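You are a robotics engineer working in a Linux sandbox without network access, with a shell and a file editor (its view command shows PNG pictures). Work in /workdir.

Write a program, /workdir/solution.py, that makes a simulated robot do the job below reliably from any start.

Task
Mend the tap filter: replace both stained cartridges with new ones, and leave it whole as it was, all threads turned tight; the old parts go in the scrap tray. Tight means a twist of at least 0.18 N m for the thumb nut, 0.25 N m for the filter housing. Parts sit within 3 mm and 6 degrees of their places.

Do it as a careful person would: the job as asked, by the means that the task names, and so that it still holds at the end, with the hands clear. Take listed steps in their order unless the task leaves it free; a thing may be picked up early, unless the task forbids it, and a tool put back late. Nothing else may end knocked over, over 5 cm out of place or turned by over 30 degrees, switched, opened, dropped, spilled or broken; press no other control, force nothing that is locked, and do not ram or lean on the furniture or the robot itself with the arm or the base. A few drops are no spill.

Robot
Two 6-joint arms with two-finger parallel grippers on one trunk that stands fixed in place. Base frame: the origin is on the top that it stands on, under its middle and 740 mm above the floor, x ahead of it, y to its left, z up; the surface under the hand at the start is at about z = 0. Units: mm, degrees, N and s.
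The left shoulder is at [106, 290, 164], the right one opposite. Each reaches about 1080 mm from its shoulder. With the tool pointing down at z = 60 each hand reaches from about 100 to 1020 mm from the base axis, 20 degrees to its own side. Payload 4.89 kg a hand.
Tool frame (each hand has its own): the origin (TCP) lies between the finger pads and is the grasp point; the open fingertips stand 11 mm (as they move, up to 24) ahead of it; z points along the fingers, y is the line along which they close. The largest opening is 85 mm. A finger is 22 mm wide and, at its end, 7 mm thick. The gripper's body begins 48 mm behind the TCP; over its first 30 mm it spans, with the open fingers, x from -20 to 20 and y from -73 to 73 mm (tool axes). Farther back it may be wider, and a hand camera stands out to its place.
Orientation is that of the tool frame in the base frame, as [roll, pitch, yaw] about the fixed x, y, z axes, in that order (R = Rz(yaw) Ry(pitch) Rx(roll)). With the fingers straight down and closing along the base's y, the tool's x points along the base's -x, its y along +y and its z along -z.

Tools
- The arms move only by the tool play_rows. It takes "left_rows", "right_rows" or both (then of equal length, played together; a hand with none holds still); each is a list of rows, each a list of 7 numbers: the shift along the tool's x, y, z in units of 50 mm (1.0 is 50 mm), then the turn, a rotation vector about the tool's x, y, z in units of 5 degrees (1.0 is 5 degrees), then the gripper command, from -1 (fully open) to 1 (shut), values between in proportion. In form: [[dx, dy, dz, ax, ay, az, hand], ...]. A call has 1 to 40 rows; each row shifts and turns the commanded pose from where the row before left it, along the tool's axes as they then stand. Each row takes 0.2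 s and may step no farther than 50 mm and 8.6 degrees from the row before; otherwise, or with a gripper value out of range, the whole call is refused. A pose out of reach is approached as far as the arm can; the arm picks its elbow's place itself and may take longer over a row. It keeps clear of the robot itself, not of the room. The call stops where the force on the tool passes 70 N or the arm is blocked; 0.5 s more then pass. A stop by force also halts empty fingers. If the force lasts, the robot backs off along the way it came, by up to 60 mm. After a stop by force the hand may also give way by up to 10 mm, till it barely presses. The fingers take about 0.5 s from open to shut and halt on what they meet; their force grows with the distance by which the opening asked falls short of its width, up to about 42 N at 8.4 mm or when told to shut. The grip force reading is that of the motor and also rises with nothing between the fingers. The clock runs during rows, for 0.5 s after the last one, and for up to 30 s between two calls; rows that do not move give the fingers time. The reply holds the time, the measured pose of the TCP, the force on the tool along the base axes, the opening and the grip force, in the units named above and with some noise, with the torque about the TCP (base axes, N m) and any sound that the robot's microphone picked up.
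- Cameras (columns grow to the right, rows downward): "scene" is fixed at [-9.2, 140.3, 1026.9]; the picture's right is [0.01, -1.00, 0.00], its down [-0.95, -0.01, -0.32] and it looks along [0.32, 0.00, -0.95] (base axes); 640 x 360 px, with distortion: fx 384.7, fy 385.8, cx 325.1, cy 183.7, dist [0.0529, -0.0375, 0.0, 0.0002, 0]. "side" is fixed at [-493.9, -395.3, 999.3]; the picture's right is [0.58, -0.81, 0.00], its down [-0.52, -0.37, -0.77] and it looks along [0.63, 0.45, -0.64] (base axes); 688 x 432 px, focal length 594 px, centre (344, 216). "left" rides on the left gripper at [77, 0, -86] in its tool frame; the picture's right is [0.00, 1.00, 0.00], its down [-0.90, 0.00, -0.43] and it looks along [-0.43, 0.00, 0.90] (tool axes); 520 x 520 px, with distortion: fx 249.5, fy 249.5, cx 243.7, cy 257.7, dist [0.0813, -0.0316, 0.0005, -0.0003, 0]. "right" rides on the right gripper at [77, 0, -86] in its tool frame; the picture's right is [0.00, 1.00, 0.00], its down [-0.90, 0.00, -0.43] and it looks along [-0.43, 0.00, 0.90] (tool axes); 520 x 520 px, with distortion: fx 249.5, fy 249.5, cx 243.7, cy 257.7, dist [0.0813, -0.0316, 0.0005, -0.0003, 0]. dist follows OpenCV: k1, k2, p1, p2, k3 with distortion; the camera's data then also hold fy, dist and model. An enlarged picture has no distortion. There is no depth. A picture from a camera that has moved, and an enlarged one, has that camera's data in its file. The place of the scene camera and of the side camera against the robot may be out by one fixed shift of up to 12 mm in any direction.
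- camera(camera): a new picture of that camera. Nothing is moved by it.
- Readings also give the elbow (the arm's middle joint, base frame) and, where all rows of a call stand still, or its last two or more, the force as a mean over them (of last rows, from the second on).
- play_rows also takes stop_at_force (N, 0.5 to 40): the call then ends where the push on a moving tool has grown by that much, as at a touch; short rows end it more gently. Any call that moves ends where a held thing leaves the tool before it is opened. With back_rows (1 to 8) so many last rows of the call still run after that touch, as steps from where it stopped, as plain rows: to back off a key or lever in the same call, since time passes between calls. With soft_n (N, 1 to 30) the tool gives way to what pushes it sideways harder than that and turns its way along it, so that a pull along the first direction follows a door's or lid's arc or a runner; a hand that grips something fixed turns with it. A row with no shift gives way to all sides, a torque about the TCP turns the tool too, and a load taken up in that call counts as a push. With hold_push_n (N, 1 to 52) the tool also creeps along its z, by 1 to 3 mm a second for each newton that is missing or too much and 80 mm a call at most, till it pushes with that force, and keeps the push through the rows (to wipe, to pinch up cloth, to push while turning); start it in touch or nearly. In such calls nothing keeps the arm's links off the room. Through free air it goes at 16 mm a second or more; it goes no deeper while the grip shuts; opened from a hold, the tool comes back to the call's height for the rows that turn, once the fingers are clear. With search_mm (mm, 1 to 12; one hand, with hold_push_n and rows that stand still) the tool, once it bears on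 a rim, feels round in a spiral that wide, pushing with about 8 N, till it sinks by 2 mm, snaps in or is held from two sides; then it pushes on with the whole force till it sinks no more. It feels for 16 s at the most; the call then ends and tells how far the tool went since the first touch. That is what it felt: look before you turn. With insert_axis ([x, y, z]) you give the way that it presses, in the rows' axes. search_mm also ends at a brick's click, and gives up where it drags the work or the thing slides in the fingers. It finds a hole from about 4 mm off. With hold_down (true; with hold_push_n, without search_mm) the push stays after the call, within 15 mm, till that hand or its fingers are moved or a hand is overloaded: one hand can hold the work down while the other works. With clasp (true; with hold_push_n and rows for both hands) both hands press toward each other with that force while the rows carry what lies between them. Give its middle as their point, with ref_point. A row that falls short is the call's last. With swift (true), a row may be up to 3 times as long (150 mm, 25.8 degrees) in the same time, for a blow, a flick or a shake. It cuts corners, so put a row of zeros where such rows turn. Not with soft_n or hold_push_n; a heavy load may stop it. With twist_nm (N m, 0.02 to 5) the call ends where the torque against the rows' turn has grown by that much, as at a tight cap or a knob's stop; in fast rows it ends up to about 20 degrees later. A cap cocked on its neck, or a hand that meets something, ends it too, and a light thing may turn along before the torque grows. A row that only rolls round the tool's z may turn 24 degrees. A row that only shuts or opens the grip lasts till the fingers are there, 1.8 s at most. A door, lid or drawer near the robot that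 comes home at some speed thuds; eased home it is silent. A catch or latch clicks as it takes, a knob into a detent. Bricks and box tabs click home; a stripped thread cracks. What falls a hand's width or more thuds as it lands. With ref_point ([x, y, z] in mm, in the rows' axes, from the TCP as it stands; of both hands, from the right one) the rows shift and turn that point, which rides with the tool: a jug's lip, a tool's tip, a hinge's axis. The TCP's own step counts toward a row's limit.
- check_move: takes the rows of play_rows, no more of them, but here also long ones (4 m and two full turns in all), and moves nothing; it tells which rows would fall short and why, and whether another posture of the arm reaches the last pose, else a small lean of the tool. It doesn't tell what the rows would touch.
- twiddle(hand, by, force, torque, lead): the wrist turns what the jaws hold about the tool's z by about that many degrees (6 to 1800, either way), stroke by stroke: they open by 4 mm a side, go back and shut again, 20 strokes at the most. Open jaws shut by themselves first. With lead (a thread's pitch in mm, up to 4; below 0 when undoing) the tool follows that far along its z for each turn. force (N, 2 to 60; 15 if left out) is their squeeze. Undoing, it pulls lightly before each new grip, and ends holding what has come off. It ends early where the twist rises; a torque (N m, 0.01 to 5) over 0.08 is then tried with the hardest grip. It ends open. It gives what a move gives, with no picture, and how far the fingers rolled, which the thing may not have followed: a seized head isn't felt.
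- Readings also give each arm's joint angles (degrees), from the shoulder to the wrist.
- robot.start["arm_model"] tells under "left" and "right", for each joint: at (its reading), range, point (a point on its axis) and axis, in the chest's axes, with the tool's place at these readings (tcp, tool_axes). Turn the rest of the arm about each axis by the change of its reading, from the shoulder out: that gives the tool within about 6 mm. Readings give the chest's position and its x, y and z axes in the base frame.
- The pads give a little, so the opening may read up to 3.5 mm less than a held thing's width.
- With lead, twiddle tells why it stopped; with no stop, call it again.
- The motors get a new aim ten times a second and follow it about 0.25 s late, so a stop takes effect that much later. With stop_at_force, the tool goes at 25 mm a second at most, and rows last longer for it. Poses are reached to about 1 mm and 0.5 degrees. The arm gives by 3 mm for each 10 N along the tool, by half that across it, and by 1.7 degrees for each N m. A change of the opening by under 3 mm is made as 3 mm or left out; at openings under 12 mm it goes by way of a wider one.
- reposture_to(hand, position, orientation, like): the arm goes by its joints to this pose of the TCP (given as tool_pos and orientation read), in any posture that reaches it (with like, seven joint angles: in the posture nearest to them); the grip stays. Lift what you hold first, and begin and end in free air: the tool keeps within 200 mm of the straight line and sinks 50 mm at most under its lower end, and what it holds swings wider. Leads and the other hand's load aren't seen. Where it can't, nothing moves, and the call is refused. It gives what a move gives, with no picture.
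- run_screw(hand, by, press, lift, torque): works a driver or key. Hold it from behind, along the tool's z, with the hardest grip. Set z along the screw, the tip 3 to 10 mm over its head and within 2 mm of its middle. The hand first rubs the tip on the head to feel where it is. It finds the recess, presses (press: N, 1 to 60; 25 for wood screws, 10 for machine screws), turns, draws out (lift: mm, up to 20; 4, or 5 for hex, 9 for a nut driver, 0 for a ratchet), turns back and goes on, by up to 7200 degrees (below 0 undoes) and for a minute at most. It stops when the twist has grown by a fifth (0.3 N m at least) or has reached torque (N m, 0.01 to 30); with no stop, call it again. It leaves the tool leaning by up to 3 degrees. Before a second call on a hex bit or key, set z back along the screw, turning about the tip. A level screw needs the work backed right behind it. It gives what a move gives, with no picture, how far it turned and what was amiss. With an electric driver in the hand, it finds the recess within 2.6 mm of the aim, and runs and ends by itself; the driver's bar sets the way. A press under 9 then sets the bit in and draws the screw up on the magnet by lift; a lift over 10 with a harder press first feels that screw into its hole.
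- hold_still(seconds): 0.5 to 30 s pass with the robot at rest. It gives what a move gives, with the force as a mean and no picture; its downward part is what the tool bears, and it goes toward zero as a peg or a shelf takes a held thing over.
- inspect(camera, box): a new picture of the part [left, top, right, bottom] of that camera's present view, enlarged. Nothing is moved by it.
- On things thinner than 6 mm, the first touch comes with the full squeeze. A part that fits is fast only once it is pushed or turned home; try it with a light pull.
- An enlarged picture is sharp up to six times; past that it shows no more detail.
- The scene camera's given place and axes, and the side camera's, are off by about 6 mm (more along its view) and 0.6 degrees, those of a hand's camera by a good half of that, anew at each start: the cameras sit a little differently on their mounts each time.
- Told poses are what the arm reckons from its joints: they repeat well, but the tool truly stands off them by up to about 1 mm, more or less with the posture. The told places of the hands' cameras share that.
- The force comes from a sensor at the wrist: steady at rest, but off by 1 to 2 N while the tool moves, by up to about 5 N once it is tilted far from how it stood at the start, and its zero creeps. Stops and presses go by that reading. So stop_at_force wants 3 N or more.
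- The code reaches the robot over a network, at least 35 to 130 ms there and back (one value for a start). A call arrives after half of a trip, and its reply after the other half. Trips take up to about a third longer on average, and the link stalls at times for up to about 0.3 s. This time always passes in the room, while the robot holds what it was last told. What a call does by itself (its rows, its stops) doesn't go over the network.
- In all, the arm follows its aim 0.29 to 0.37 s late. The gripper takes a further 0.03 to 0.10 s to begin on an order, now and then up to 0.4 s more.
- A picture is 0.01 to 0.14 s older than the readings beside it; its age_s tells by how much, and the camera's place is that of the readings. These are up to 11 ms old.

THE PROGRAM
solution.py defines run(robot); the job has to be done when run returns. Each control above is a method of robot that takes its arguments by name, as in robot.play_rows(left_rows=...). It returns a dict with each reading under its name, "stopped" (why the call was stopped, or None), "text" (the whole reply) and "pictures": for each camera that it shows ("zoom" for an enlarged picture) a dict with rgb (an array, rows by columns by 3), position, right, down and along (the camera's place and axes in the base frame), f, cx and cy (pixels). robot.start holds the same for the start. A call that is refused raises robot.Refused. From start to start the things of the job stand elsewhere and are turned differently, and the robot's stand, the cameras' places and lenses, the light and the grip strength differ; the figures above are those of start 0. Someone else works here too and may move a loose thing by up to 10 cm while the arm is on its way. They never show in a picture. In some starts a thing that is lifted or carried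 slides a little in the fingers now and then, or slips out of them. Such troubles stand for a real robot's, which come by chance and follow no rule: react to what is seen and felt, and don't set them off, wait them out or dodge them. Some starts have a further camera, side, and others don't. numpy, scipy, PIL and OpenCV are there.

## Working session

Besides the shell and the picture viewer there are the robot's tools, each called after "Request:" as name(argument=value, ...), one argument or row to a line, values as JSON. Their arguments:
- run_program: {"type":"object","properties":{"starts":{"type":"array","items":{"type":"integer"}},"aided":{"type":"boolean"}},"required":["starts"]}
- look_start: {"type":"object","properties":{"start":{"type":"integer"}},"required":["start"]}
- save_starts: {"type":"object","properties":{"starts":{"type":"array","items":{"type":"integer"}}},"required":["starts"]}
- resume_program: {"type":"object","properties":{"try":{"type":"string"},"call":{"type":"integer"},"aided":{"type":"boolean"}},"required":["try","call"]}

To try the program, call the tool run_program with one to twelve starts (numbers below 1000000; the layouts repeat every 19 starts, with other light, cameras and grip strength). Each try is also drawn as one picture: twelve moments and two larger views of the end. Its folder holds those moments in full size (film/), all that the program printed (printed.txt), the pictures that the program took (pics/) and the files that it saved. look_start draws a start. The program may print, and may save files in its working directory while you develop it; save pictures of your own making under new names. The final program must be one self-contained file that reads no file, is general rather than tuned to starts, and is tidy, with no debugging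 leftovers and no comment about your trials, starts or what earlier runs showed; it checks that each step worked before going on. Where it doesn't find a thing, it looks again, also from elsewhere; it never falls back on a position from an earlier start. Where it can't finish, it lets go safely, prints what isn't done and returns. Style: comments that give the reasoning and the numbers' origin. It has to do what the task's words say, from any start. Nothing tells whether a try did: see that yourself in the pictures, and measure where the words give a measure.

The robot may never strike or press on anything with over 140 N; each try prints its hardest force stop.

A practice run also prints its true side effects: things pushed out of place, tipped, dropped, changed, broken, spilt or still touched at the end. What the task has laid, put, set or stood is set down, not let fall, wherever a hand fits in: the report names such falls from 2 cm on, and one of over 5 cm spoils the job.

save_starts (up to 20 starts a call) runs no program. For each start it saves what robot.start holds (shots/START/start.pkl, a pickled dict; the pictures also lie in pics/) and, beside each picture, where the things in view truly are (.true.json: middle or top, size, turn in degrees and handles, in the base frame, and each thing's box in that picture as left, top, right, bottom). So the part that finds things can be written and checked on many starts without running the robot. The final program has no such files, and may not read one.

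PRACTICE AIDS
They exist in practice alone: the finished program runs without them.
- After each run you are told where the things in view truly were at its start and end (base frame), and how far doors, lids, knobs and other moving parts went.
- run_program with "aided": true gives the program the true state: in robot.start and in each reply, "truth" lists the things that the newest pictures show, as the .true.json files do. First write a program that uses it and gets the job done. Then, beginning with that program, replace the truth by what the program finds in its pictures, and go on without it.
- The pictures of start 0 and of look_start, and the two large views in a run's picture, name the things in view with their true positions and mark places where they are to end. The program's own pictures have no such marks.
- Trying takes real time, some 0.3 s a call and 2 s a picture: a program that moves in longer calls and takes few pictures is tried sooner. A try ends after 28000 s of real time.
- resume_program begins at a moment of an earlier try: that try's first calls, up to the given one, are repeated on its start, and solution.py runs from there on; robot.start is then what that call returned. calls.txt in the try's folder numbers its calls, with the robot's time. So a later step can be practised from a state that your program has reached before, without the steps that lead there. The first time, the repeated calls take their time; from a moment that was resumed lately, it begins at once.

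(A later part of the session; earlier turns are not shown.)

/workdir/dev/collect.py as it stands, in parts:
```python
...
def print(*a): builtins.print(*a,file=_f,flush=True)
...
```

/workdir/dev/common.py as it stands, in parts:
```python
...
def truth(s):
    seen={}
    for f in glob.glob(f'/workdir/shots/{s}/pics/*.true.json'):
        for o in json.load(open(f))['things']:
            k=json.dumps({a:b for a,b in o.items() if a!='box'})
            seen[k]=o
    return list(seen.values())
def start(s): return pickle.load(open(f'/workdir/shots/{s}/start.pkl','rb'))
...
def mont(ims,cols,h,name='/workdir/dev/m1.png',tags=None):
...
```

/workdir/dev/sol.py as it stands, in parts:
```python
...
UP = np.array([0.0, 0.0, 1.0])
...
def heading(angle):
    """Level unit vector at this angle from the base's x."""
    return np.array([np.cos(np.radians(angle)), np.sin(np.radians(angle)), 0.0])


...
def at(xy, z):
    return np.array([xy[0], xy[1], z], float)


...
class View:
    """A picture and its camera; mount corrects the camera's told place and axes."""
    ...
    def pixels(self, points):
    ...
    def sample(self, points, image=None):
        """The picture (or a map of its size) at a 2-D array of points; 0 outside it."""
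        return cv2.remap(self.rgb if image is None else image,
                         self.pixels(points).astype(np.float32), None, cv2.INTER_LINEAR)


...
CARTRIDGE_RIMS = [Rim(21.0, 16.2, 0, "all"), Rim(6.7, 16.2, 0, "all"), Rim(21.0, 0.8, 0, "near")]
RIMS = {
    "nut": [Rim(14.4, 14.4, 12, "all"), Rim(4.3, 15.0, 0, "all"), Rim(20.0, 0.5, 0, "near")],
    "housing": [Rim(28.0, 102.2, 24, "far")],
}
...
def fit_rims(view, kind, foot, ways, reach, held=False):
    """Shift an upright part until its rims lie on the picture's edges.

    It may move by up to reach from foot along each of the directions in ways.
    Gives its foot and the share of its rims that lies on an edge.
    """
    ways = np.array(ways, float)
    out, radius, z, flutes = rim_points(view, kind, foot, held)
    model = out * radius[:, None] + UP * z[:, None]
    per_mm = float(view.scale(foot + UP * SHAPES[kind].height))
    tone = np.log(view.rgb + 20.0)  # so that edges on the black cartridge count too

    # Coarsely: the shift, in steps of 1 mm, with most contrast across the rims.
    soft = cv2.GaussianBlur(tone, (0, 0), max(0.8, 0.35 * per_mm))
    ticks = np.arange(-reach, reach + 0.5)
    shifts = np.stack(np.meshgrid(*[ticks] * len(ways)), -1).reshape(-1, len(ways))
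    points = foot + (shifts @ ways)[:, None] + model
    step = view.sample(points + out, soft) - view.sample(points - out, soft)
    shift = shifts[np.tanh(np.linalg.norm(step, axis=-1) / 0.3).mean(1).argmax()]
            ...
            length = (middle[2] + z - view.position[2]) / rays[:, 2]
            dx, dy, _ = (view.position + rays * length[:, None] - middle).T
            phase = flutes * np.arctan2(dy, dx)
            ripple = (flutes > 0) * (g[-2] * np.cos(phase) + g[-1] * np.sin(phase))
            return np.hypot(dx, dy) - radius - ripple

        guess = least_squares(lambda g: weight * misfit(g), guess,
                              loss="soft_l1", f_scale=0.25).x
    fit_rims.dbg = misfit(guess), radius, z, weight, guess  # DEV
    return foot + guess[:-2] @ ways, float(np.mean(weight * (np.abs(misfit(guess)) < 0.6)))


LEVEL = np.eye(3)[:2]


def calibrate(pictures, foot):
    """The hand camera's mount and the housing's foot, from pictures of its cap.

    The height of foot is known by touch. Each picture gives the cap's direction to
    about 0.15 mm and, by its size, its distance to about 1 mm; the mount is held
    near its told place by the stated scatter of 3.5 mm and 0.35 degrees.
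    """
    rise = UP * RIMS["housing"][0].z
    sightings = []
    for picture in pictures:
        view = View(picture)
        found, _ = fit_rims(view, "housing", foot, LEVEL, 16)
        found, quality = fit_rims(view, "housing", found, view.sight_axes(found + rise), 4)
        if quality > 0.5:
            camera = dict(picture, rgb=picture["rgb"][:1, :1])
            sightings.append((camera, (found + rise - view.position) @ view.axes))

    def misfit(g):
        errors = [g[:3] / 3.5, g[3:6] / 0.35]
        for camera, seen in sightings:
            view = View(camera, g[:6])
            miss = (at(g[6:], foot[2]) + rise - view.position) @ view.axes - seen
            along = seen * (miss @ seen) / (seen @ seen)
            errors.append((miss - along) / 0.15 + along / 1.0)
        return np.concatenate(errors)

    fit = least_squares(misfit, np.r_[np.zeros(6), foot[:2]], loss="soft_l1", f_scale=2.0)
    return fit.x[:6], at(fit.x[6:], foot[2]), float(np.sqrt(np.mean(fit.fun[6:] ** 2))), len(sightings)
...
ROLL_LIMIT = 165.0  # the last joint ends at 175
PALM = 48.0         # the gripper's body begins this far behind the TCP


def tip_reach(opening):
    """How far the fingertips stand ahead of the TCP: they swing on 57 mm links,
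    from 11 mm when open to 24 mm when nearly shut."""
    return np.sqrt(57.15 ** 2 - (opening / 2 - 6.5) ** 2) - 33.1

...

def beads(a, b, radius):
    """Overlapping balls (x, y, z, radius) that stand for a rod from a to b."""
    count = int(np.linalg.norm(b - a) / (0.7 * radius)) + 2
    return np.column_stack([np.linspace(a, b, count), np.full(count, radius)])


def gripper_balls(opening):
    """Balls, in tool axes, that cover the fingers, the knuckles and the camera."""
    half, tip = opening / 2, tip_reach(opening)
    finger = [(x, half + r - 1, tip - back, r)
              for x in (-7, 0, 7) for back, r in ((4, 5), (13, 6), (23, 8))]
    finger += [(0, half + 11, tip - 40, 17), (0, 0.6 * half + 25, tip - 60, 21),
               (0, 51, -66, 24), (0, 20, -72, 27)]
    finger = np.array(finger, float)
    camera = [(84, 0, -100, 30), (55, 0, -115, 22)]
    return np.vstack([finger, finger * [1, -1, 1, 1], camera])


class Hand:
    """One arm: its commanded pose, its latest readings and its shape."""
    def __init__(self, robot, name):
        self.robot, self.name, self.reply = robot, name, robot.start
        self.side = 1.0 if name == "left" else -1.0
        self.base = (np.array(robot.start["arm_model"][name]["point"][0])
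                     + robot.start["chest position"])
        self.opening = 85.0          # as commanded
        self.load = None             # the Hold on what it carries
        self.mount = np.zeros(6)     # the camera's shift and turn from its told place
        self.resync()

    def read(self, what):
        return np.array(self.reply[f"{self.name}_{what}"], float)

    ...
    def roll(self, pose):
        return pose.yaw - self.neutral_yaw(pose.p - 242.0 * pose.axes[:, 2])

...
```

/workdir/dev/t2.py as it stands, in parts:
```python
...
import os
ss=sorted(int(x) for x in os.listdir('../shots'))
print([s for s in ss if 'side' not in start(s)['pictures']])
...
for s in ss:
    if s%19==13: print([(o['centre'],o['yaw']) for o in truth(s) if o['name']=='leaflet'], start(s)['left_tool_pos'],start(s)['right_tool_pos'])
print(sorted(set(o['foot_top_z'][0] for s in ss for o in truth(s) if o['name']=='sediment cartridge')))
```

View /workdir/dev/m1.png

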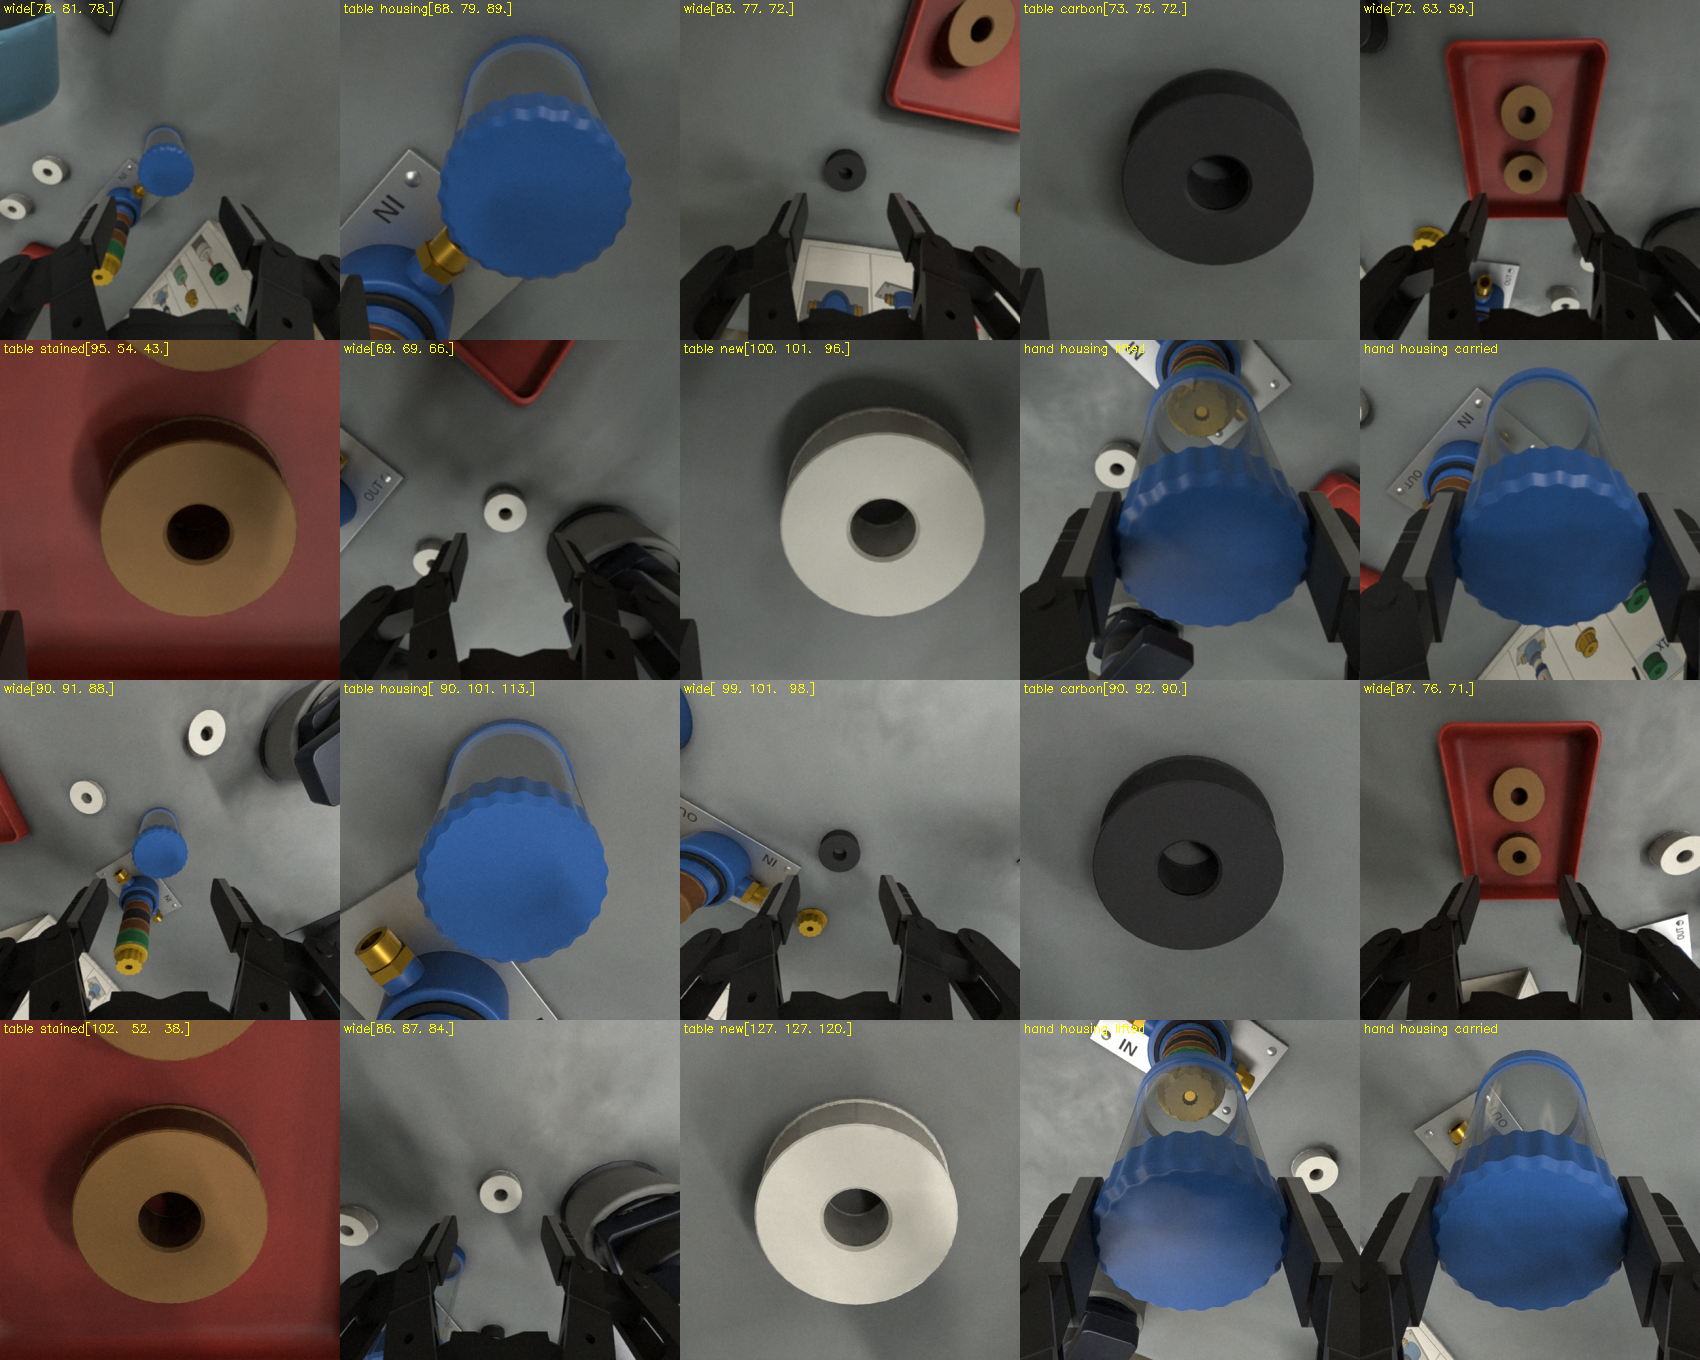

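```bash
cd /workdir/dev && cat > t8.py <<'EOF'
from sol import *
from common import *
import os
np.set_printoptions(precision=2,suppress=True,linewidth=190)
S=sorted(int(x) for x in os.listdir('../shots'))
G=[];C=[]
for s in S:
    st=start(s); T=truth(s); L=[o for o in T if o['name']=='leaflet']
    if s in(0,3,13,32,51,70,11,16): print(s,st['left_tool_pos'],st['left_orientation'],st['right_tool_pos'],st['right_orientation'])
    if not L: continue
    L=L[0]; v=View(st['pictures']['scene'])
    g=np.stack(np.meshgrid(np.arange(130,380,5.),np.arange(-230,230,5.),[-5.]),-1)[:,:,0]
    grey=np.median(v.sample(g).reshape(-1,3),0); hsv=cv2.cvtColor((v.rgb/grey).astype(np.float32),cv2.COLOR_RGB2HSV)
    a=heading(L['yaw']); b=heading(L['yaw']+90); F=at(L['centre'],L['centre'][2]-132)-96*b
    u,w=np.meshgrid(np.linspace(-200,200,60),np.linspace(.03,.97,40))
    P=F+u[...,None]*a+w[...,None]*(b*130+UP*265)
    h=v.sample(P,hsv).reshape(-1,3); h=h[h[:,2]>0]; h=h[h[:,2]>np.percentile(h[:,2],50)]
    C.append(np.r_[np.median(h,0),np.percentile(v.sample(g,hsv)[...,2],90)])
    m=((hsv[...,1]<0.3)&(hsv[...,2]>0.75*np.median(h[:,2]))).astype(np.float32); m=cv2.GaussianBlur(m,(0,0),1.2)
    def sc(x):
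        f=F+at(x[:2],0); t=b*x[2]+UP*x[3]; n=t/np.linalg.norm(t); k=np.linspace(0,1,40)[:,None]
        e=np.vstack([f-210*a+420*a*k,f+t-210*a+420*a*k,f-210*a+t*k,f+210*a+t*k]); o=np.repeat([-n,n,-a,a],40,0)
        return -(v.sample((e-4*o)[None],m)-v.sample((e+4*o)[None],m)).mean()
    r=min((minimize(sc,[0,0,l,265],method='Nelder-Mead',options=dict(initial_simplex=np.array([0,0,l,265])+np.vstack([np.zeros(4),8*np.eye(4)]))) for l in(100,120,140,160)),key=lambda r:r.fun)
    if r.fun<-0.5: G.append(r.x)
C=np.array(C); print(np.percentile(C,[0,5,50,95,100],axis=0)); G=np.array(G); print(len(G),np.percentile(G,[10,50,90],axis=0))
ims=[start(s)['pictures'][c]['rgb'] for s,c in((3,'scene'),(89,'scene'),(0,'side'),(5,'side'))]
mont(ims,2,800)
EOF
python t8.py
```

```text
0 [513.6, 438.8, 324.3] [-180.0, 0.0, -180.0] [547.2, -124.3, 337.4] [179.9, 0.0, 179.9]
3 [600.8, 466.8, 343.7] [180.0, 0.0, -180.0] [470.8, -60.3, 385.6] [-180.0, 0.0, 180.0]
11 [477.9, 575.9, 397.4] [180.0, 0.0, 180.0] [473.9, -27.1, 392.4] [-180.0, 0.0, 180.0]
13 [385.1, -44.7, 350.0] [-180.0, 0.0, -180.0] [466.6, -484.3, 349.9] [179.9, -0.1, 179.9]
16 [509.4, 420.0, 342.6] [-180.0, 0.0, -180.0] [387.3, -20.5, 378.9] [180.0, 0.0, 180.0]
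32 [383.9, -58.4, 356.3] [180.0, 0.0, 180.0] [516.8, -588.7, 332.6] [180.0, -0.1, -179.9]
51 [386.6, -36.9, 367.3] [180.0, -0.1, -180.0] [528.8, -514.1, 367.6] [180.0, 0.0, 180.0]
70 [384.7, -57.8, 370.6] [-179.9, 0.0, -179.9] [431.0, -527.7, 347.8] [179.9, 0.0, 180.0]
[[26.78  0.05  1.7   1.09]
 [29.07  0.05  1.73  1.1 ]
 [46.7   0.07  1.87  1.28]
 [76.66  0.11  2.08  1.44]
 [99.26  0.11  2.16  1.46]]
40 [[ -6.51  -9.63 140.69 246.88]
 [  2.02  -1.94 148.3  262.52]
 [ 12.95   8.4  157.5  273.47]]
```

View /workdir/dev/m1.png

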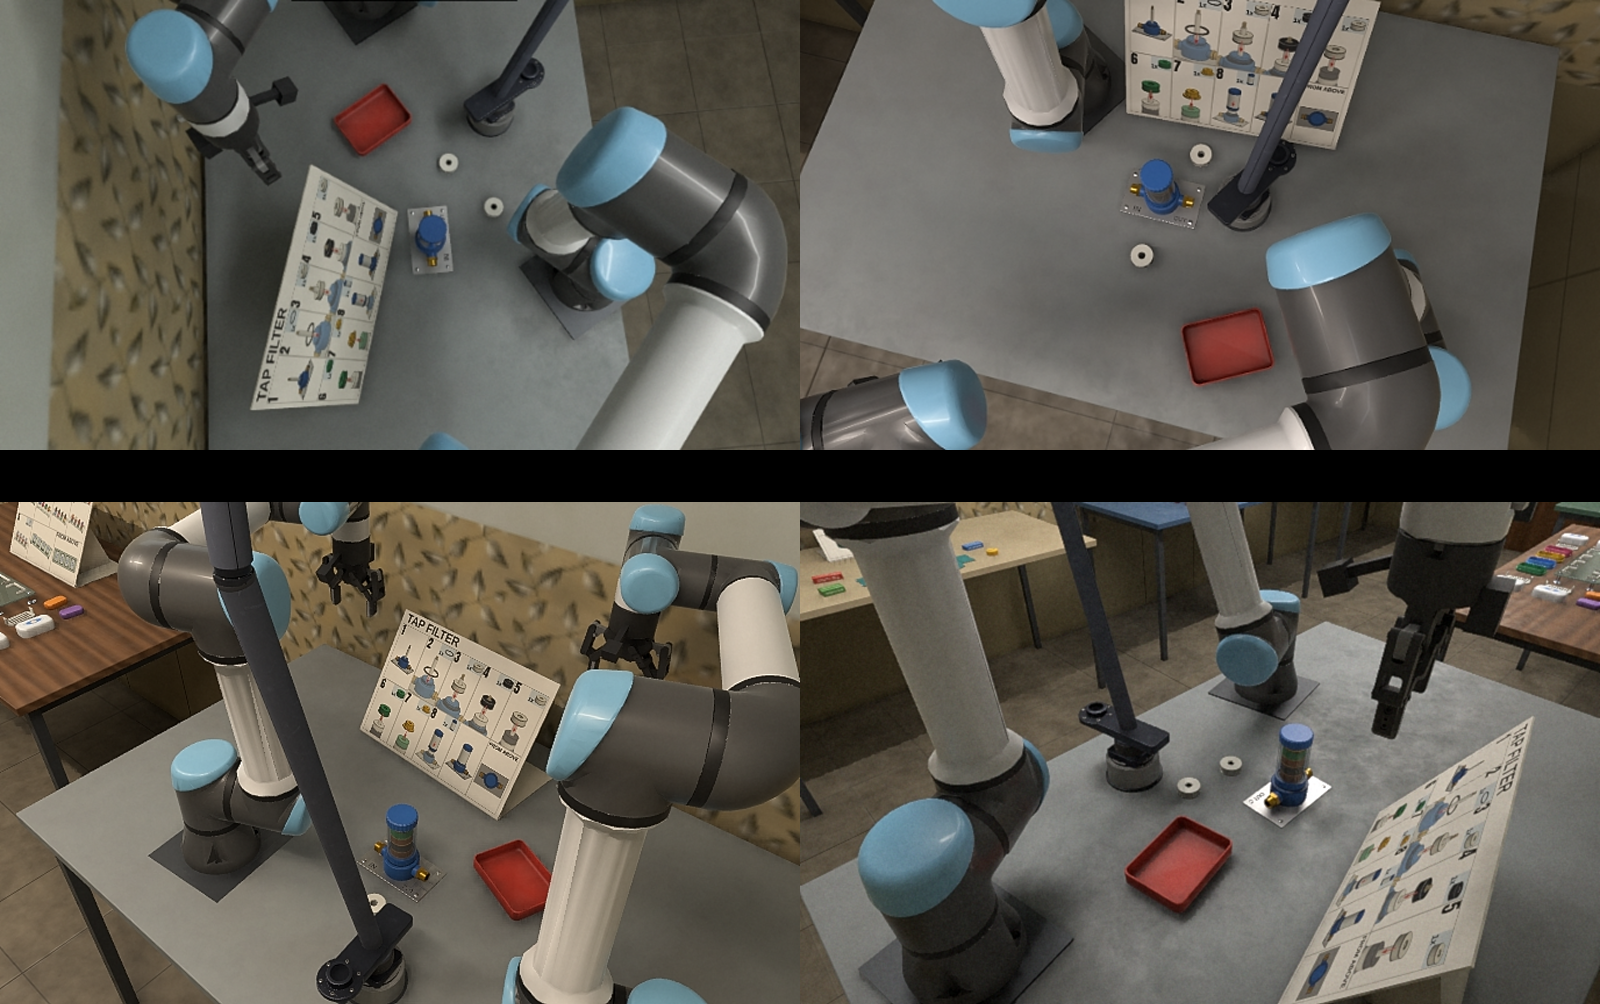

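```bash
cd /workdir/dev && cat > t9.py <<'EOF'
from sol import *
from common import *
np.set_printoptions(precision=0,suppress=True,linewidth=190)
def hit(s,c,px,y=0):
    v=View(start(s)['pictures'][c]); return least_squares(lambda g:v.pixels(np.array([g[0],y,g[1]]))-px,[100,100]).x
for n,p in dict(top=(555,2),bot=(500,90),front=(468,112),back=(540,64)).items(): print('3',n,hit(3,'scene',np.array(p)/1.25))
f=800/688
for n,p in dict(top=(1068,504),bot=(1129,728),front=(1160,748),back=(1080,708),footc=(1134,775)).items(): print('5',n,hit(5,'side',(np.array(p)-[800,502])/f))
for n,p in dict(top=(226,504),joint=(233,580),bot=(366,945),front=(402,915),back=(326,985)).items(): print('0',n,hit(0,'side',(np.array(p)-[0,502])/f))
t=np.array(start(5)['right_tool_pos'])
for n,p in dict(cam=(1320,580),box1=(1497,628),box2=(1510,565),tip=(1385,737)).items(): print(n,hit(5,'side',(np.array(p)-[800,502])/f,t[1])-t[[0,2]])
print(start(5)['pictures']['side']['position'],t)
print({k:(v if k!='rgb' else 0) for k,v in start(5)['pictures']['right'].items()})
for s in (0,1,2,3,4,5,6,7):
    st=start(s); p=st['pictures']['right']; R=Rotation.from_euler('xyz',st['right_orientation'],degrees=True).as_matrix(); print((p['position']-np.array(st['right_tool_pos']))@R, 100*p['along']@R,p['f'],p['rgb'].shape)
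EOF
python t9.py
```

```text
3 top [-70. 353.]
3 bot [-16. 100.]
3 front [ 68. 100.]
3 back [-125.   90.]
5 top [-67. 465.]
5 bot [  5. 105.]
5 front [74. 89.]
5 back [-115.  104.]
5 footc [ 5. -6.]
0 top [-159.  817.]
0 joint [-164.  759.]
0 bot [-28. 118.]
0 front [65. 90.]
0 back [-119.  130.]
cam [-94.  90.]
box1 [53. 82.]
box2 [ 47. 129.]
tip [ -5. -46.]
[ 529. -556.  638.] [ 459. -120.  387.]
{'position': array([ 383., -120.,  473.]), 'right': array([ 0.,  1., -0.]), 'down': array([ 1., -0.,  0.]), 'along': array([ 0., -0., -1.]), 'f': 249.5, 'cx': 243.7, 'cy': 257.7, 'fy': 249.5, 'dist': array([ 0., -0.,  0., -0.,  0.]), 'model': 'radial', 'age_s': 0.034, 'rgb': 0}
[ 76.   0. -85.] [-43.  -0.  90.] 249.5 (520, 520, 3)
[ 76.  -0. -85.] [-43.   0.  90.] 249.5 (520, 520, 3)
[ 76.  -0. -85.] [-43.  -0.  90.] 249.5 (520, 520, 3)
[ 76.  -0. -85.] [-43.   0.  90.] 249.5 (520, 520, 3)
[ 76.  -0. -85.] [-43.   0.  90.] 249.5 (520, 520, 3)
[ 76.   0. -86.] [-43.  -0.  90.] 249.5 (520, 520, 3)
[ 76.  -0. -86.] [-43.   0.  90.] 249.5 (520, 520, 3)
[ 76.   0. -86.] [-43.   0.  90.] 249.5 (520, 520, 3)
```

```bash
cd /workdir && cat > src/a_head.py <<'EOF'
"""Mend the tap filter: open it, swap the two stained cartridges, close it tight.

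The filter is a stack on a rod: four cartridges, a thumb nut, and a housing screwed
over them. One hand takes the stack apart, lays the stained cartridges in the tray
and builds it up again in the same order. The other hand keeps out of the way and
only passes on what the first cannot reach.

Lengths are in mm, angles in degrees, forces in N and twists in N m, all in the
robot's base frame unless a comment says otherwise.
"""
from collections import namedtuple

import cv2
import numpy as np
from scipy.optimize import least_squares, minimize
from scipy.spatial import Delaunay, cKDTree
from scipy.spatial.transform import Rotation

# ---------------------------------------------------------------------------
# The filter and the things around it. Sizes are measured on the parts, by camera
# and by touch; heights count from the table top. A part's "foot" is the middle of
# its underside.
# ---------------------------------------------------------------------------

# radius, height: of the whole part. width: where the fingers hold it.
# tips: height of the fingertips over the part's foot in that hold.
Shape = namedtuple("Shape", "radius height width tips")
CARTRIDGE = Shape(21.0, 17.0, 42.0, 3.5)        # tips stay off the cartridge below
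CARTRIDGES = ("new", "stained", "carbon", "resin")
SHAPES = {
    **{kind: CARTRIDGE for kind in CARTRIDGES},
    "nut": Shape(20.0, 15.0, 30.0, 4.8),        # by the knob, just over the flange
    "housing": Shape(30.0, 104.5, 57.0, 80.0),  # the fluted cap at mid pad
}

SEAT_Z = 50.0       # the lowest cartridge rests here
STUD_TOP_Z = 130.0  # end of the threaded stud on the rod
CLEAR_Z = 153.0     # a foot at this height passes over the stud and the nut
LEVELS = 4          # cartridges on the rod

# foot: height of the part's foot when tight. turns: from first bite to tight.
# twist: the task's 0.18 and 0.25, plus 0.12 for the scatter of the wrist's reading.
Thread = namedtuple("Thread", "foot pitch turns twist")
THREADS = {"nut": Thread(118.0, 1.25, 6.0, 0.30), "housing": Thread(40.0, 2.0, 3.0, 0.37)}

TRAY_HALF = np.array([75.0, 55.0])
TRAY_HEIGHT, TRAY_FLOOR = 28.0, 4.0
TRAY_CORNERS = np.array([(x * (TRAY_HALF[0] - inset), y * (TRAY_HALF[1] - inset), z)
                         for z, inset in ((TRAY_HEIGHT, 0.0), (0.0, 4.0))
                         for x, y in ((1, 1), (1, -1), (-1, -1), (-1, 1))])

# The leaflet is an A3 card propped up like a tent, 30 degrees off upright. These
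# are the ends of its front edge, its ridge and its back edge; x points backward.
LEAFLET_CORNERS = np.array([(x, y, z) for x, z in ((0.0, 0.0), (148.0, 263.0), (193.0, 0.0))
                            for y in (-210.0, 210.0)])

UP = np.array([0.0, 0.0, 1.0])
LEVEL = np.eye(3)[:2]


class Trouble(Exception):
    """A step did not work; it may be tried again after a new look."""


def heading(angle):
    """Level unit vector at this angle from the base's x."""
    return np.array([np.cos(np.radians(angle)), np.sin(np.radians(angle)), 0.0])


def bearing(v):
    return float(np.degrees(np.arctan2(v[1], v[0])))


def wrap(angle):
    return (angle + 180.0) % 360.0 - 180.0


def at(xy, z):
    return np.array([xy[0], xy[1], z], float)


def apart(a, b):
    """Distance as seen from above."""
    return float(np.hypot(a[0] - b[0], a[1] - b[1]))


def turned(vector):
    """Rotation matrix of a rotation vector in degrees."""
    return Rotation.from_rotvec(vector, degrees=True).as_matrix()


def placed(points, place, z):
    """A thing's own points, for the thing at place = (x, y, yaw) on a top at z."""
    x, y, yaw = place
    return np.asarray(points) @ [heading(yaw), heading(yaw + 90.0), UP] + [x, y, z]


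def circle(centre, radius, count=24):
    angle = np.linspace(0, 2 * np.pi, count, endpoint=False)
    return centre + radius * np.column_stack([np.cos(angle), np.sin(angle), 0 * angle])


def drum(foot, radius, height):
    """Points about 6 mm apart on the wall and top of an upright cylinder."""
    rings = [(radius, z) for z in np.arange(0.0, height, 6.0)]
    rings += [(r, height) for r in np.arange(radius, 0.0, -6.0)]
    return np.vstack([circle(foot + UP * z, r, int(r) + 3) for r, z in rings])


def beads(a, b, radius):
    """Overlapping balls (x, y, z, radius) that stand for a rod from a to b."""
    count = int(np.linalg.norm(np.subtract(b, a)) / (0.7 * radius)) + 2
    return np.column_stack([np.linspace(a, b, count), np.full(count, radius)])


EOF
cat > src/b_view.py <<'EOF'
# ---------------------------------------------------------------------------
# Seeing
# ---------------------------------------------------------------------------

class View:
    """A picture and its camera.

    mount corrects the camera's told place and axes. The colours are divided by grey,
    the table's colour in this camera, which takes out its cast and brightness.
    """

    def __init__(self, picture, mount, grey=1.0):
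        self.picture = picture
        self.rgb = (picture["rgb"] / grey).astype(np.float32)
        self.shown = np.ones(self.rgb.shape[:2], np.float32)
        self.remount(mount)

    def remount(self, mount):
        told = np.column_stack([self.picture[k] for k in ("right", "down", "along")])
        self.position = self.picture["position"] + told @ mount[:3]
        self.axes = told @ turned(mount[3:])

    def pixels(self, points):
        lens = self.picture
        q = (np.asarray(points) - self.position) @ self.axes
        depth = np.maximum(q[..., 2], 1.0)
        x, y = q[..., 0] / depth, q[..., 1] / depth
        k1, k2, p1, p2, k3 = lens.get("dist", np.zeros(5))
        r2 = np.minimum(x * x + y * y, 2.5)  # past the corners the polynomial folds back
        gain = 1 + r2 * (k1 + r2 * (k2 + r2 * k3))
        u = (x * gain + 2 * p1 * x * y + p2 * (r2 + 2 * x * x)) * lens["f"]
        v = (y * gain + 2 * p2 * x * y + p1 * (r2 + 2 * y * y)) * lens.get("fy", lens["f"])
        return np.clip(np.stack([u + lens["cx"], v + lens["cy"]], -1), -9000, 9000)

    def scale(self, points):
        """Pixels to the mm at these points."""
        return self.picture["f"] / np.maximum((points - self.position) @ self.axes[:, 2], 1.0)

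    def sight_axes(self, point):
        """Steps of 1 mm across the line of sight to point, and of 3 mm along it."""
        sight = point - self.position
        return [self.axes[:, 0], self.axes[:, 1], 3.0 * sight / np.linalg.norm(sight)]

    def sample(self, points, image=None):
        """The picture (or a map of its size) at a 2-D array of points; 0 outside it."""
        return cv2.remap(self.rgb if image is None else image,
                         self.pixels(points).astype(np.float32), None, cv2.INTER_LINEAR)

    def hide(self, balls):
        """Strike what these balls cover from shown."""
        balls = balls[(balls[:, :3] - self.position) @ self.axes[:, 2] > 2 * balls[:, 3]]
        radii = balls[:, 3] * self.scale(balls[:, :3])
        for (u, v), radius in zip(self.pixels(balls[:, :3]), radii):
            cv2.circle(self.shown, (int(u), int(v)), int(radius) + 2, 0.0, -1)


# Hue range and least saturation of the coloured things, with room for sheen and shade.
COLOURS = {"tray": (-20, 13, 0.35), "stained": (15, 42, 0.28), "nut": (34, 62, 0.5),
           "resin": (110, 180, 0.25), "housing": (206, 250, 0.27)}


def coloured(kind, rgb, table=1.0):
    """Which pixels have this kind's colour. White and black count against table."""
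    hue, saturation, value = cv2.split(cv2.cvtColor(rgb, cv2.COLOR_RGB2HSV))
    if kind == "new":
        return (saturation < 0.25) & (value > 1.25 * table)
    if kind == "carbon":
        return (saturation < 0.3) & (value < 0.78 * table) & (value > 0.05)
    if kind == "table":
        return (saturation < 0.2) & (value > 0.45)
    low, high, least = COLOURS[kind]
    return ((hue - low) % 360 < high - low) & (saturation > least) & (value > 0.25)


def face_share(view, kind, foot):
    """The share of an upright part's top face that has the colour of its kind."""
    shape = SHAPES[kind]
    face = [circle(foot + UP * shape.height, share * shape.width) for share in (0.27, 0.38)]
    return float(coloured(kind, view.sample(np.array(face))).mean())


def blobs(view, kind, z, radius):
    """Round patches of a kind's colour at height z, within the arms' reach.

    The picture is redrawn as a plan of that height, 2.5 mm to the cell. A patch
    scores the share of its disc that is coloured, less that of a ring around it.
    """
    cell = 2.5
    x, y = np.meshgrid(np.arange(-300, 800, cell), np.arange(-700, 700, cell))
    grid = np.dstack([x, y, np.full(x.shape, z)])
    plan = view.sample(grid)
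    table = cv2.medianBlur(np.uint8(np.clip(100 * plan.max(-1), 40, 255)), 35) / 100.0
    mask = coloured(kind, plan, table) * view.sample(grid, view.shown)
    half = int((radius + 14.0) / cell)
    out = cell * np.hypot(*np.mgrid[-half:half + 1, -half:half + 1])
    disc, ring = out <= radius, (out > radius + 4.0) & (out <= radius + 14.0)
    score = cv2.filter2D(mask, -1, disc / disc.sum() - ring / ring.sum())
    found = []
    while score.max() > 0.22 and len(found) < 25:
        row, column = np.unravel_index(score.argmax(), score.shape)
        found.append(grid[row, column])
        cv2.circle(score, (int(column), int(row)), half, 0.0, -1)
    return found


def fit_outline(view, evidence, corners, z, guesses):
    """The place (x, y, yaw) at which a convex thing covers the most evidence.

    evidence is +1 where a pixel looks like the thing, -1 where it looks like
    something behind it. Gives the place and the mean evidence within the outline.
    """
    # By Green's theorem the sum over an area is that of the row sums round its edge.
    sums = np.cumsum(evidence * view.shown, axis=1, dtype=np.float32)
    sums[[0, -1]] = 0.0
    shares = np.linspace(0.01, 0.99, 50, dtype=np.float32)[:, None]

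    def outline(place):
        return cv2.convexHull(view.pixels(placed(corners, place, z)).astype(np.float32))

    def loss(place):
        hull = outline(place)
        edges = np.roll(hull, -1, 0) - hull
        along = cv2.remap(sums, hull + edges * shares, None, cv2.INTER_LINEAR,
                          borderMode=cv2.BORDER_REPLICATE)
        return -float(along.mean(1) @ edges[:, 0, 1])

    simplex = np.vstack([np.zeros(3), 10.0 * np.eye(3)])
    fits = [minimize(loss, guess, method="Nelder-Mead",
                     options={"initial_simplex": guess + simplex, "xatol": 0.2, "fatol": 1.0})
            for guess in sorted(guesses, key=loss)[:4]]
    best = min(fits, key=lambda fit: fit.fun)
    return best.x, -best.fun / max(cv2.contourArea(outline(best.x)), 1.0)


def see_tray(view, z):
    """The tray's place, or None."""
    guesses = [(x, y, yaw) for x, y, _ in blobs(view, "tray", z + TRAY_HEIGHT / 2, 72.0)[:2]
               for yaw in range(0, 180, 20)]
    if not guesses:
        return None
    evidence = coloured("tray", view.rgb) - 1.0 * coloured("table", view.rgb)
    place, share = fit_outline(view, evidence, TRAY_CORNERS, z, guesses)
    return place if share > 0.55 else None


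def see_leaflet(view, facing):
    """The place of the leaflet, whose print faces that point on the table, or None."""
    _, saturation, value = cv2.split(cv2.cvtColor(view.rgb, cv2.COLOR_RGB2HSV))
    # Paper is 1.7 to 2.2 times as bright as the table. Closing fills in its drawings.
    paper = np.clip((value * (saturation < 0.25) - 1.4) / 0.25, -1.0, 1.0)
    size = 2 * int(20.0 * view.scale(facing)) + 1
    paper = cv2.morphologyEx(paper, cv2.MORPH_CLOSE, np.ones((min(size, 41),) * 2, np.uint8))
    guesses = [(*(facing + out * heading(yaw) + aside * heading(yaw + 90))[:2], yaw)
               for yaw in range(0, 360, 12) for out in range(60, 500, 40)
               for aside in range(-360, 361, 60)]
    place, share = fit_outline(view, paper, LEAFLET_CORNERS[:4], facing[2], guesses)
    return place if share > 0.2 else None


EOF
python - <<'EOF'
s=open('src/b2_fit.py').read()
s=s[:s.index('LEVEL = np.eye')]
s=s.replace("np.log(view.rgb + 20.0)","np.log(view.rgb + 0.2)").replace("    fit_rims.dbg = misfit(guess), radius, z, weight, guess  # DEV\n","")
s+='''class Camera:
    """One camera, with what has been learnt of its mount and its colours."""

    def __init__(self, robot, name, hand=None):
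        self.robot, self.name, self.hand = robot, name, hand
        self.mount = np.zeros(6)  # shift and turn from the told place, in its own axes
        self.first = View(robot.start["pictures"][name], self.mount)
        self.first_pose = (hand.position, hand.axes) if hand else None
        self.grey, self.grey_samples = np.median(self.first.rgb, (0, 1)), 50

    def wide(self, table, balls):
        """A whole picture, with the balls hidden. table holds points of the table top;
        the picture that has shown most of them sets the camera's grey."""
        picture = self.robot.camera(camera=self.name)["pictures"][self.name]
        view = View(picture, self.mount)
        view.hide(balls)
        samples = view.sample(table)[view.sample(table, view.shown) > 0.99]
        if len(samples) > self.grey_samples:
            self.grey, self.grey_samples = np.median(samples, 0), len(samples)
        view.rgb /= self.grey
        return view

    def zoom(self, kind, foot, margin):
        """An enlarged picture of a part at foot; None if that is out of view."""
        shape = SHAPES[kind]
        points = np.vstack([circle(foot + UP * rim.z, shape.radius + margin)
                            for rim in RIMS.get(kind, CARTRIDGE_RIMS)])
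        if self.hand:  # carry the points along to where the hand took the first picture
            position, axes = self.first_pose
            points = (points - self.hand.position) @ self.hand.axes @ axes.T + position
        self.first.remount(self.mount)
        pixels = self.first.pixels(points)
        inside = np.clip(pixels, 0, self.first.rgb.shape[1::-1])
        if np.mean(inside == pixels) < 0.9:
            return None
        box = [int(edge) for edge in (*inside.min(0), *inside.max(0))]
        picture = self.robot.inspect(camera=self.name, box=box)["pictures"]["zoom"]
        return View(picture, self.mount, self.grey)

    def measure(self, kind, foot, ways=LEVEL, reach=12, held=False):
        """The foot of an upright part of this kind near foot, or None."""
        view = self.zoom(kind, foot, reach + 6.0)
        if view is None:
            return None
        foot, quality = fit_rims(view, kind, foot, ways, reach, held)
        return foot if quality > 0.42 and face_share(view, kind, foot) > 0.5 else None

    def calibrate(self, views, foot):
        """Learn the mount from views of the housing's cap; gives the housing's foot.

        The height of foot is known by touch. A view gives the cap's direction to
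        about 0.15 mm and, by its size, its distance to about 1 mm. The mount is held
        near its told place by the stated scatter of 3.5 mm and 0.35 degrees.
        """
        rise = UP * RIMS["housing"][0].z
        sightings = []
        for view in views:
            found, _ = fit_rims(view, "housing", foot, LEVEL, 16)
            found, quality = fit_rims(view, "housing", found, view.sight_axes(found + rise), 4)
            if quality > 0.5:
                sightings.append((view, (found + rise - view.position) @ view.axes))

        def misfit(g):
            errors = [g[:3] / 3.5, g[3:6] / 0.35]
            for view, seen in sightings:
                view.remount(g[:6])
                miss = (at(g[6:], foot[2]) + rise - view.position) @ view.axes - seen
                along = seen * (miss @ seen) / (seen @ seen)
                errors.append((miss - along) / 0.15 + along / 1.0)
            return np.concatenate(errors)

        fit = least_squares(misfit, np.r_[self.mount, foot[:2]], loss="soft_l1", f_scale=2.0)
        if len(sightings) < len(views) - 1 or np.sqrt(np.mean(fit.fun ** 2)) > 3.0:
            raise Trouble("the views of the housing's cap do not agree")
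        self.mount = fit.x[:6]
        return at(fit.x[6:], foot[2])


'''
open('src/b2_fit.py','w').write(s)
s=open('src/c_motion.py').read()
a=s.index('def beads'); b=s.index('def gripper_balls')
s=s[:a]+s[b:]
s=s.replace("camera = [(84, 0, -100, 30), (55, 0, -115, 22)]","camera = [(84, 0, -100, 30), (55, 0, -115, 22), (-38, 0, -108, 30)]")
s=s.replace('''        self.mount = np.zeros(6)     # the camera's shift and turn from its told place
''','''        self.camera = Camera(robot, name, self)
''')
s=s.replace('''PALM = 48.0         # the gripper's body begins this far behind the TCP
''','''PALM = 48.0         # the gripper's body begins this far behind the TCP

# The robot's camera mast, between the arms: its foot, its bracket and its pole.
MAST = np.vstack([beads((0, 0, 10), (0, 0, 55), 47.0), beads((-110, 14, 92), (52, 14, 92), 20.0),
                  beads((-110, -14, 92), (52, -14, 92), 20.0),
                  beads((-10, 0, 100), (-160, 0, 780), 24.0)])
''')
open('src/c_motion.py','w').write(s)
EOF
cd dev && cat ../src/a_head.py ../src/b_view.py ../src/b2_fit.py ../src/c_motion.py > sol.py && cat > t10.py <<'EOF'
from sol import *
from common import *
import os,time,types
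np.set_printoptions(precision=0,suppress=True,linewidth=190)
S=sorted(int(x) for x in os.listdir('../shots'))
t0=time.time()
for s in S:
    st=start(s); T=truth(s); g=lambda n:[o for o in T if o['name']==n]
    rb=types.SimpleNamespace(start=st,camera=lambda camera:st)
    H=[Hand(rb,n) for n in('left','right')]; cam=Camera(rb,'scene')
    v=cam.wide(np.array([circle(at((220,0),0),r,60) for r in range(90,260,15)]),np.vstack([MAST]+[h.balls(h.aim,85) for h in H]))
    c=at(g('filter housing')[0]['centre'],-5)
    B=blobs(v,'housing',142,28); k=int(np.argmin([apart(b,c) for b in B])); out=f'{s} cap {k}/{len(B)} {(B[k]-c)[:2]}'
    L=see_leaflet(v,at(B[k],0))
    if g('leaflet') and L is not None:
        o=g('leaflet')[0]; F=at(o['centre'],0)-96*heading(o['yaw']+90); out+=f" L {np.r_[L[:2]-F[:2],wrap(L[2]-o['yaw']-90)]}"
    else: out+=f' L= {L}'
    P=see_tray(v,0); o=g('scrap')
    out+=f" T {np.r_[P[:2]-o[0]['top'][:2],wrap(2*(P[2]-o[0]['yaw']))/2]}" if P is not None and o else f' T= {P}'
    B=blobs(v,'new',16,21); out+=f" N {[next((i for i,b in enumerate(B) if apart(b,o['centre'])<40),None) for o in g('sediment cartridge')]}/{len(B)}"
    print(out)
print(time.time()-t0)
EOF
python t10.py
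```

```text
0 cap 0/3 [8. 0.] L [16.  3. -0.] T [11.  2.  0.] N [1, 0]/21
1 cap 0/4 [-19.  12.] L [-23.  12.   1.] T [-20.  16.   0.] N [1, 0]/19
2 cap 0/1 [  2. -18.] L [ -1. -17.   0.] T [ 2. -6.  1.] N [0, 1]/22
3 cap 0/2 [-4.  4.] L [-9. -4. -1.] T [-4.  6. -1.] N [1, 0]/24
4 cap 0/4 [-12.  -2.] L [-9.  1. -1.] T [-10.   7.  -1.] N [1, 0]/25
5 cap 0/4 [-4. 22.] L [-4. 28.  1.] T [-1. 28.  1.] N [0, 1]/25
6 cap 0/4 [-4. -6.] L [ 1.  0. -1.] T [-2.  0.  0.] N [1, 0]/18
7 cap 0/3 [ 2. -8.] L [ 7. -9. -1.] T [-0. -7. -0.] N [1, 0]/18
8 cap 0/3 [ 8. -2.] L [13. -5.  0.] T [ 7.  1. -1.] N [1, 0]/19
9 cap 0/4 [12.  4.] L [19.  5. -1.] T [12.  5. -0.] N [1, 0]/20
10 cap 0/1 [-3. -6.] L [3. 2. 0.] T [ 2. -0.  1.] N [0, 1]/24
11 cap 0/3 [-0.  0.] L [ 2.  2. -1.] T [ 0.  3. -1.] N [0, 1]/21
12 cap 0/4 [6. 3.] L [13.  8.  1.] T [11.  8.  0.] N [1, 0]/16
13 cap 0/2 [ -1. -14.] L= [ 431. -312.  313.] T [ -3. -25.  -0.] N [0, None]/14
14 cap 0/2 [1. 0.] L [ 1.  3. -1.] T [-2.  4. -0.] N [0, 1]/21
15 cap 0/3 [-15.  -2.] L [-13.  -0.  -0.] T [-15.   4.   0.] N [None, 0]/22
16 cap 0/4 [-2. -6.] L [ 1. -6. -0.] T [-1. -3. -1.] N [0, 9]/25
17 cap 0/3 [-2. -2.] L [-6. -6.  1.] T [-6.  2. -1.] N [0, 1]/19
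18 cap 0/1 [-12.  -6.] L [-7. -3.  1.] T [-6. -1.  1.] N [0, 1]/18
19 cap 0/2 [-4. -7.] L [-4. -3. -0.] T [-4. -4.  0.] N [1, 0]/22
20 cap 0/4 [ 4. -5.] L [ 6. -6.  0.] T [ 5. -3.  0.] N [1, 0]/17
21 cap 0/5 [-8. 16.] L [-7. 23.  0.] T [-4. 24.  2.] N [1, 0]/25
22 cap 0/1 [ 4. -8.] L [11. -8. -0.] T [10. -6. -1.] N [1, 0]/21
23 cap 0/3 [ -4. -12.] L [ 1. -9.  0.] T [ -5. -11.   0.] N [1, 0]/25
24 cap 0/3 [ 6. -5.] L [12. -5.  1.] T [ 7. -4.  1.] N [0, 1]/25
25 cap 0/2 [-6.  4.] L [-3.  7.  0.] T [-4.  8. -1.] N [0, 1]/18
26 cap 0/2 [6. 8.] L [ 9.  8. -0.] T [ 6.  8. -0.] N [1, 0]/16
27 cap 0/3 [-4.  8.] L [-3. 10. -1.] T [-4. 15.  0.] N [1, 0]/16
28 cap 0/3 [10. -3.] L [10. -3. -1.] T [11.  0.  1.] N [1, 0]/22
29 cap 0/1 [-3.  2.] L [-0.  3. -1.] T [-1.  9. -0.] N [0, 1]/24
30 cap 0/4 [2. 0.] L [ 6.  5. -1.] T [4. 2. 0.] N [0, 1]/25
31 cap 0/2 [ 6. -7.] L [ 4. -8.  0.] T [ 6. -2. -1.] N [1, 0]/23
32 cap 0/2 [ 4. 13.] L= [ 445. -326.  300.] T= None N [0, None]/15
33 cap 0/3 [-2. -7.] L [-4. -8. -1.] T [-5. -5. -1.] N [1, 0]/24
34 cap 0/2 [-2. -2.] L [ 3. -1.  0.] T= None N [1, 0]/22
35 cap 0/2 [ -4. -11.] L [ -8. -10.   0.] T [-7. -8. -0.] N [0, 6]/25
36 cap 0/4 [-2. -5.] L [ 7. -3. -1.] T [-1. -7. -0.] N [0, 1]/16
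37 cap 0/3 [-12.  -4.] L [-12.  -3.   1.] T [-11.  -2.   1.] N [1, 0]/20
38 cap 0/3 [-6. 10.] L [-4. 13. -0.] T [-6. 13.  0.] N [1, 0]/18
39 cap 0/4 [-4. -8.] L [-1. -6.  1.] T [-3. -6. -0.] N [0, 1]/19
41 cap 0/1 [4. 4.] L [8. 7. 0.] T [ 8.  9. -0.] N [1, 0]/20
42 cap 0/2 [-4.  8.] L [-7. 11.  1.] T [-2. 11.  1.] N [1, 0]/25
44 cap 0/2 [-16. -10.] L [-19. -14.   1.] T [-17.  -5.  -0.] N [1, 0]/19
49 cap 0/2 [-8.  2.] L [-6.  7. -1.] T [-7.  5. -1.] N [1, 0]/21
50 cap 0/3 [  3. -14.] L [  4. -12.   0.] T [  3. -10.  -0.] N [1, 0]/23
51 cap 0/3 [2. 0.] L= [ -92. -124.  214.] T= None N [0, 1]/13
53 cap 0/3 [-10.   4.] L [-6.  6.  1.] T [-10.   7.   0.] N [13, 0]/22
54 cap 0/3 [-4. -4.] L [-6. -0.  0.] T [-6.  1.  1.] N [0, 6]/25
60 cap 0/1 [-6.  4.] L [-88. 288. 162.] T [-3. 11. -1.] N [1, 0]/22
61 cap 0/3 [-9. -5.] L [-5. -3. -0.] T [-11.  -4.  -1.] N [1, 0]/25
63 cap 0/6 [-4. -6.] L [-7. -7.  1.] T [-2. -2. -0.] N [1, 0]/20
68 cap 0/3 [2. 8.] L [ 7. 11. -1.] T [ 2. 10. -0.] N [0, 1]/22
70 cap 0/3 [-11.   0.] L= [-121. -129.  214.] T= None N [0, None]/8
72 cap 0/4 [10. -2.] L [11.  2.  0.] T [8. 3. 1.] N [8, 0]/22
73 cap 0/4 [3. 6.] L [ 3. 17. -1.] T [ 5. 16.  0.] N [0, 9]/25
79 cap 0/2 [-8. -4.] L [-8. -6.  0.] T [-7. -5. -0.] N [1, 0]/25
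80 cap 0/2 [ 11. -15.] L [ 16. -16.  -1.] T [  5. -15.  -1.] N [1, 0]/22
89 cap 0/4 [-1.  6.] L= [ -96. -118.  217.] T [-3.  7. -0.] N [0, 1]/16
108 cap 0/4 [-6.  6.] L= [-117. -120.  220.] T [-8.  4. -0.] N [0, 1]/16
127 cap 0/3 [-4. 13.] L= [ -94. -112.  214.] T [-3. 10. -1.] N [0, 1]/19
27.388314723968506
```

```bash
cd /workdir/dev && cat > t11.py <<'EOF'
from sol import *
from common import *
import types
ims=[]
for s in (13,32,60):
    st=start(s)
    rb=types.SimpleNamespace(start=st,camera=lambda camera:st)
    H=[Hand(rb,n) for n in('left','right')]; cam=Camera(rb,'scene')
    view=cam.wide(np.array([circle(at((220,0),0),r,60) for r in range(90,260,15)]),np.vstack([MAST]+[h.balls(h.aim,85) for h in H]))
    _, saturation, value = cv2.split(cv2.cvtColor(view.rgb, cv2.COLOR_RGB2HSV))
    paper = np.clip((value * (saturation < 0.25) - 1.4) / 0.25, -1.0, 1.0)
    paper = cv2.morphologyEx(paper, cv2.MORPH_CLOSE, np.ones((15,15), np.uint8))
    ims+=[view.rgb*100,127+127*paper*view.shown]
mont(ims,2,640)
EOF
python t11.py
```

```text
(no output)
```

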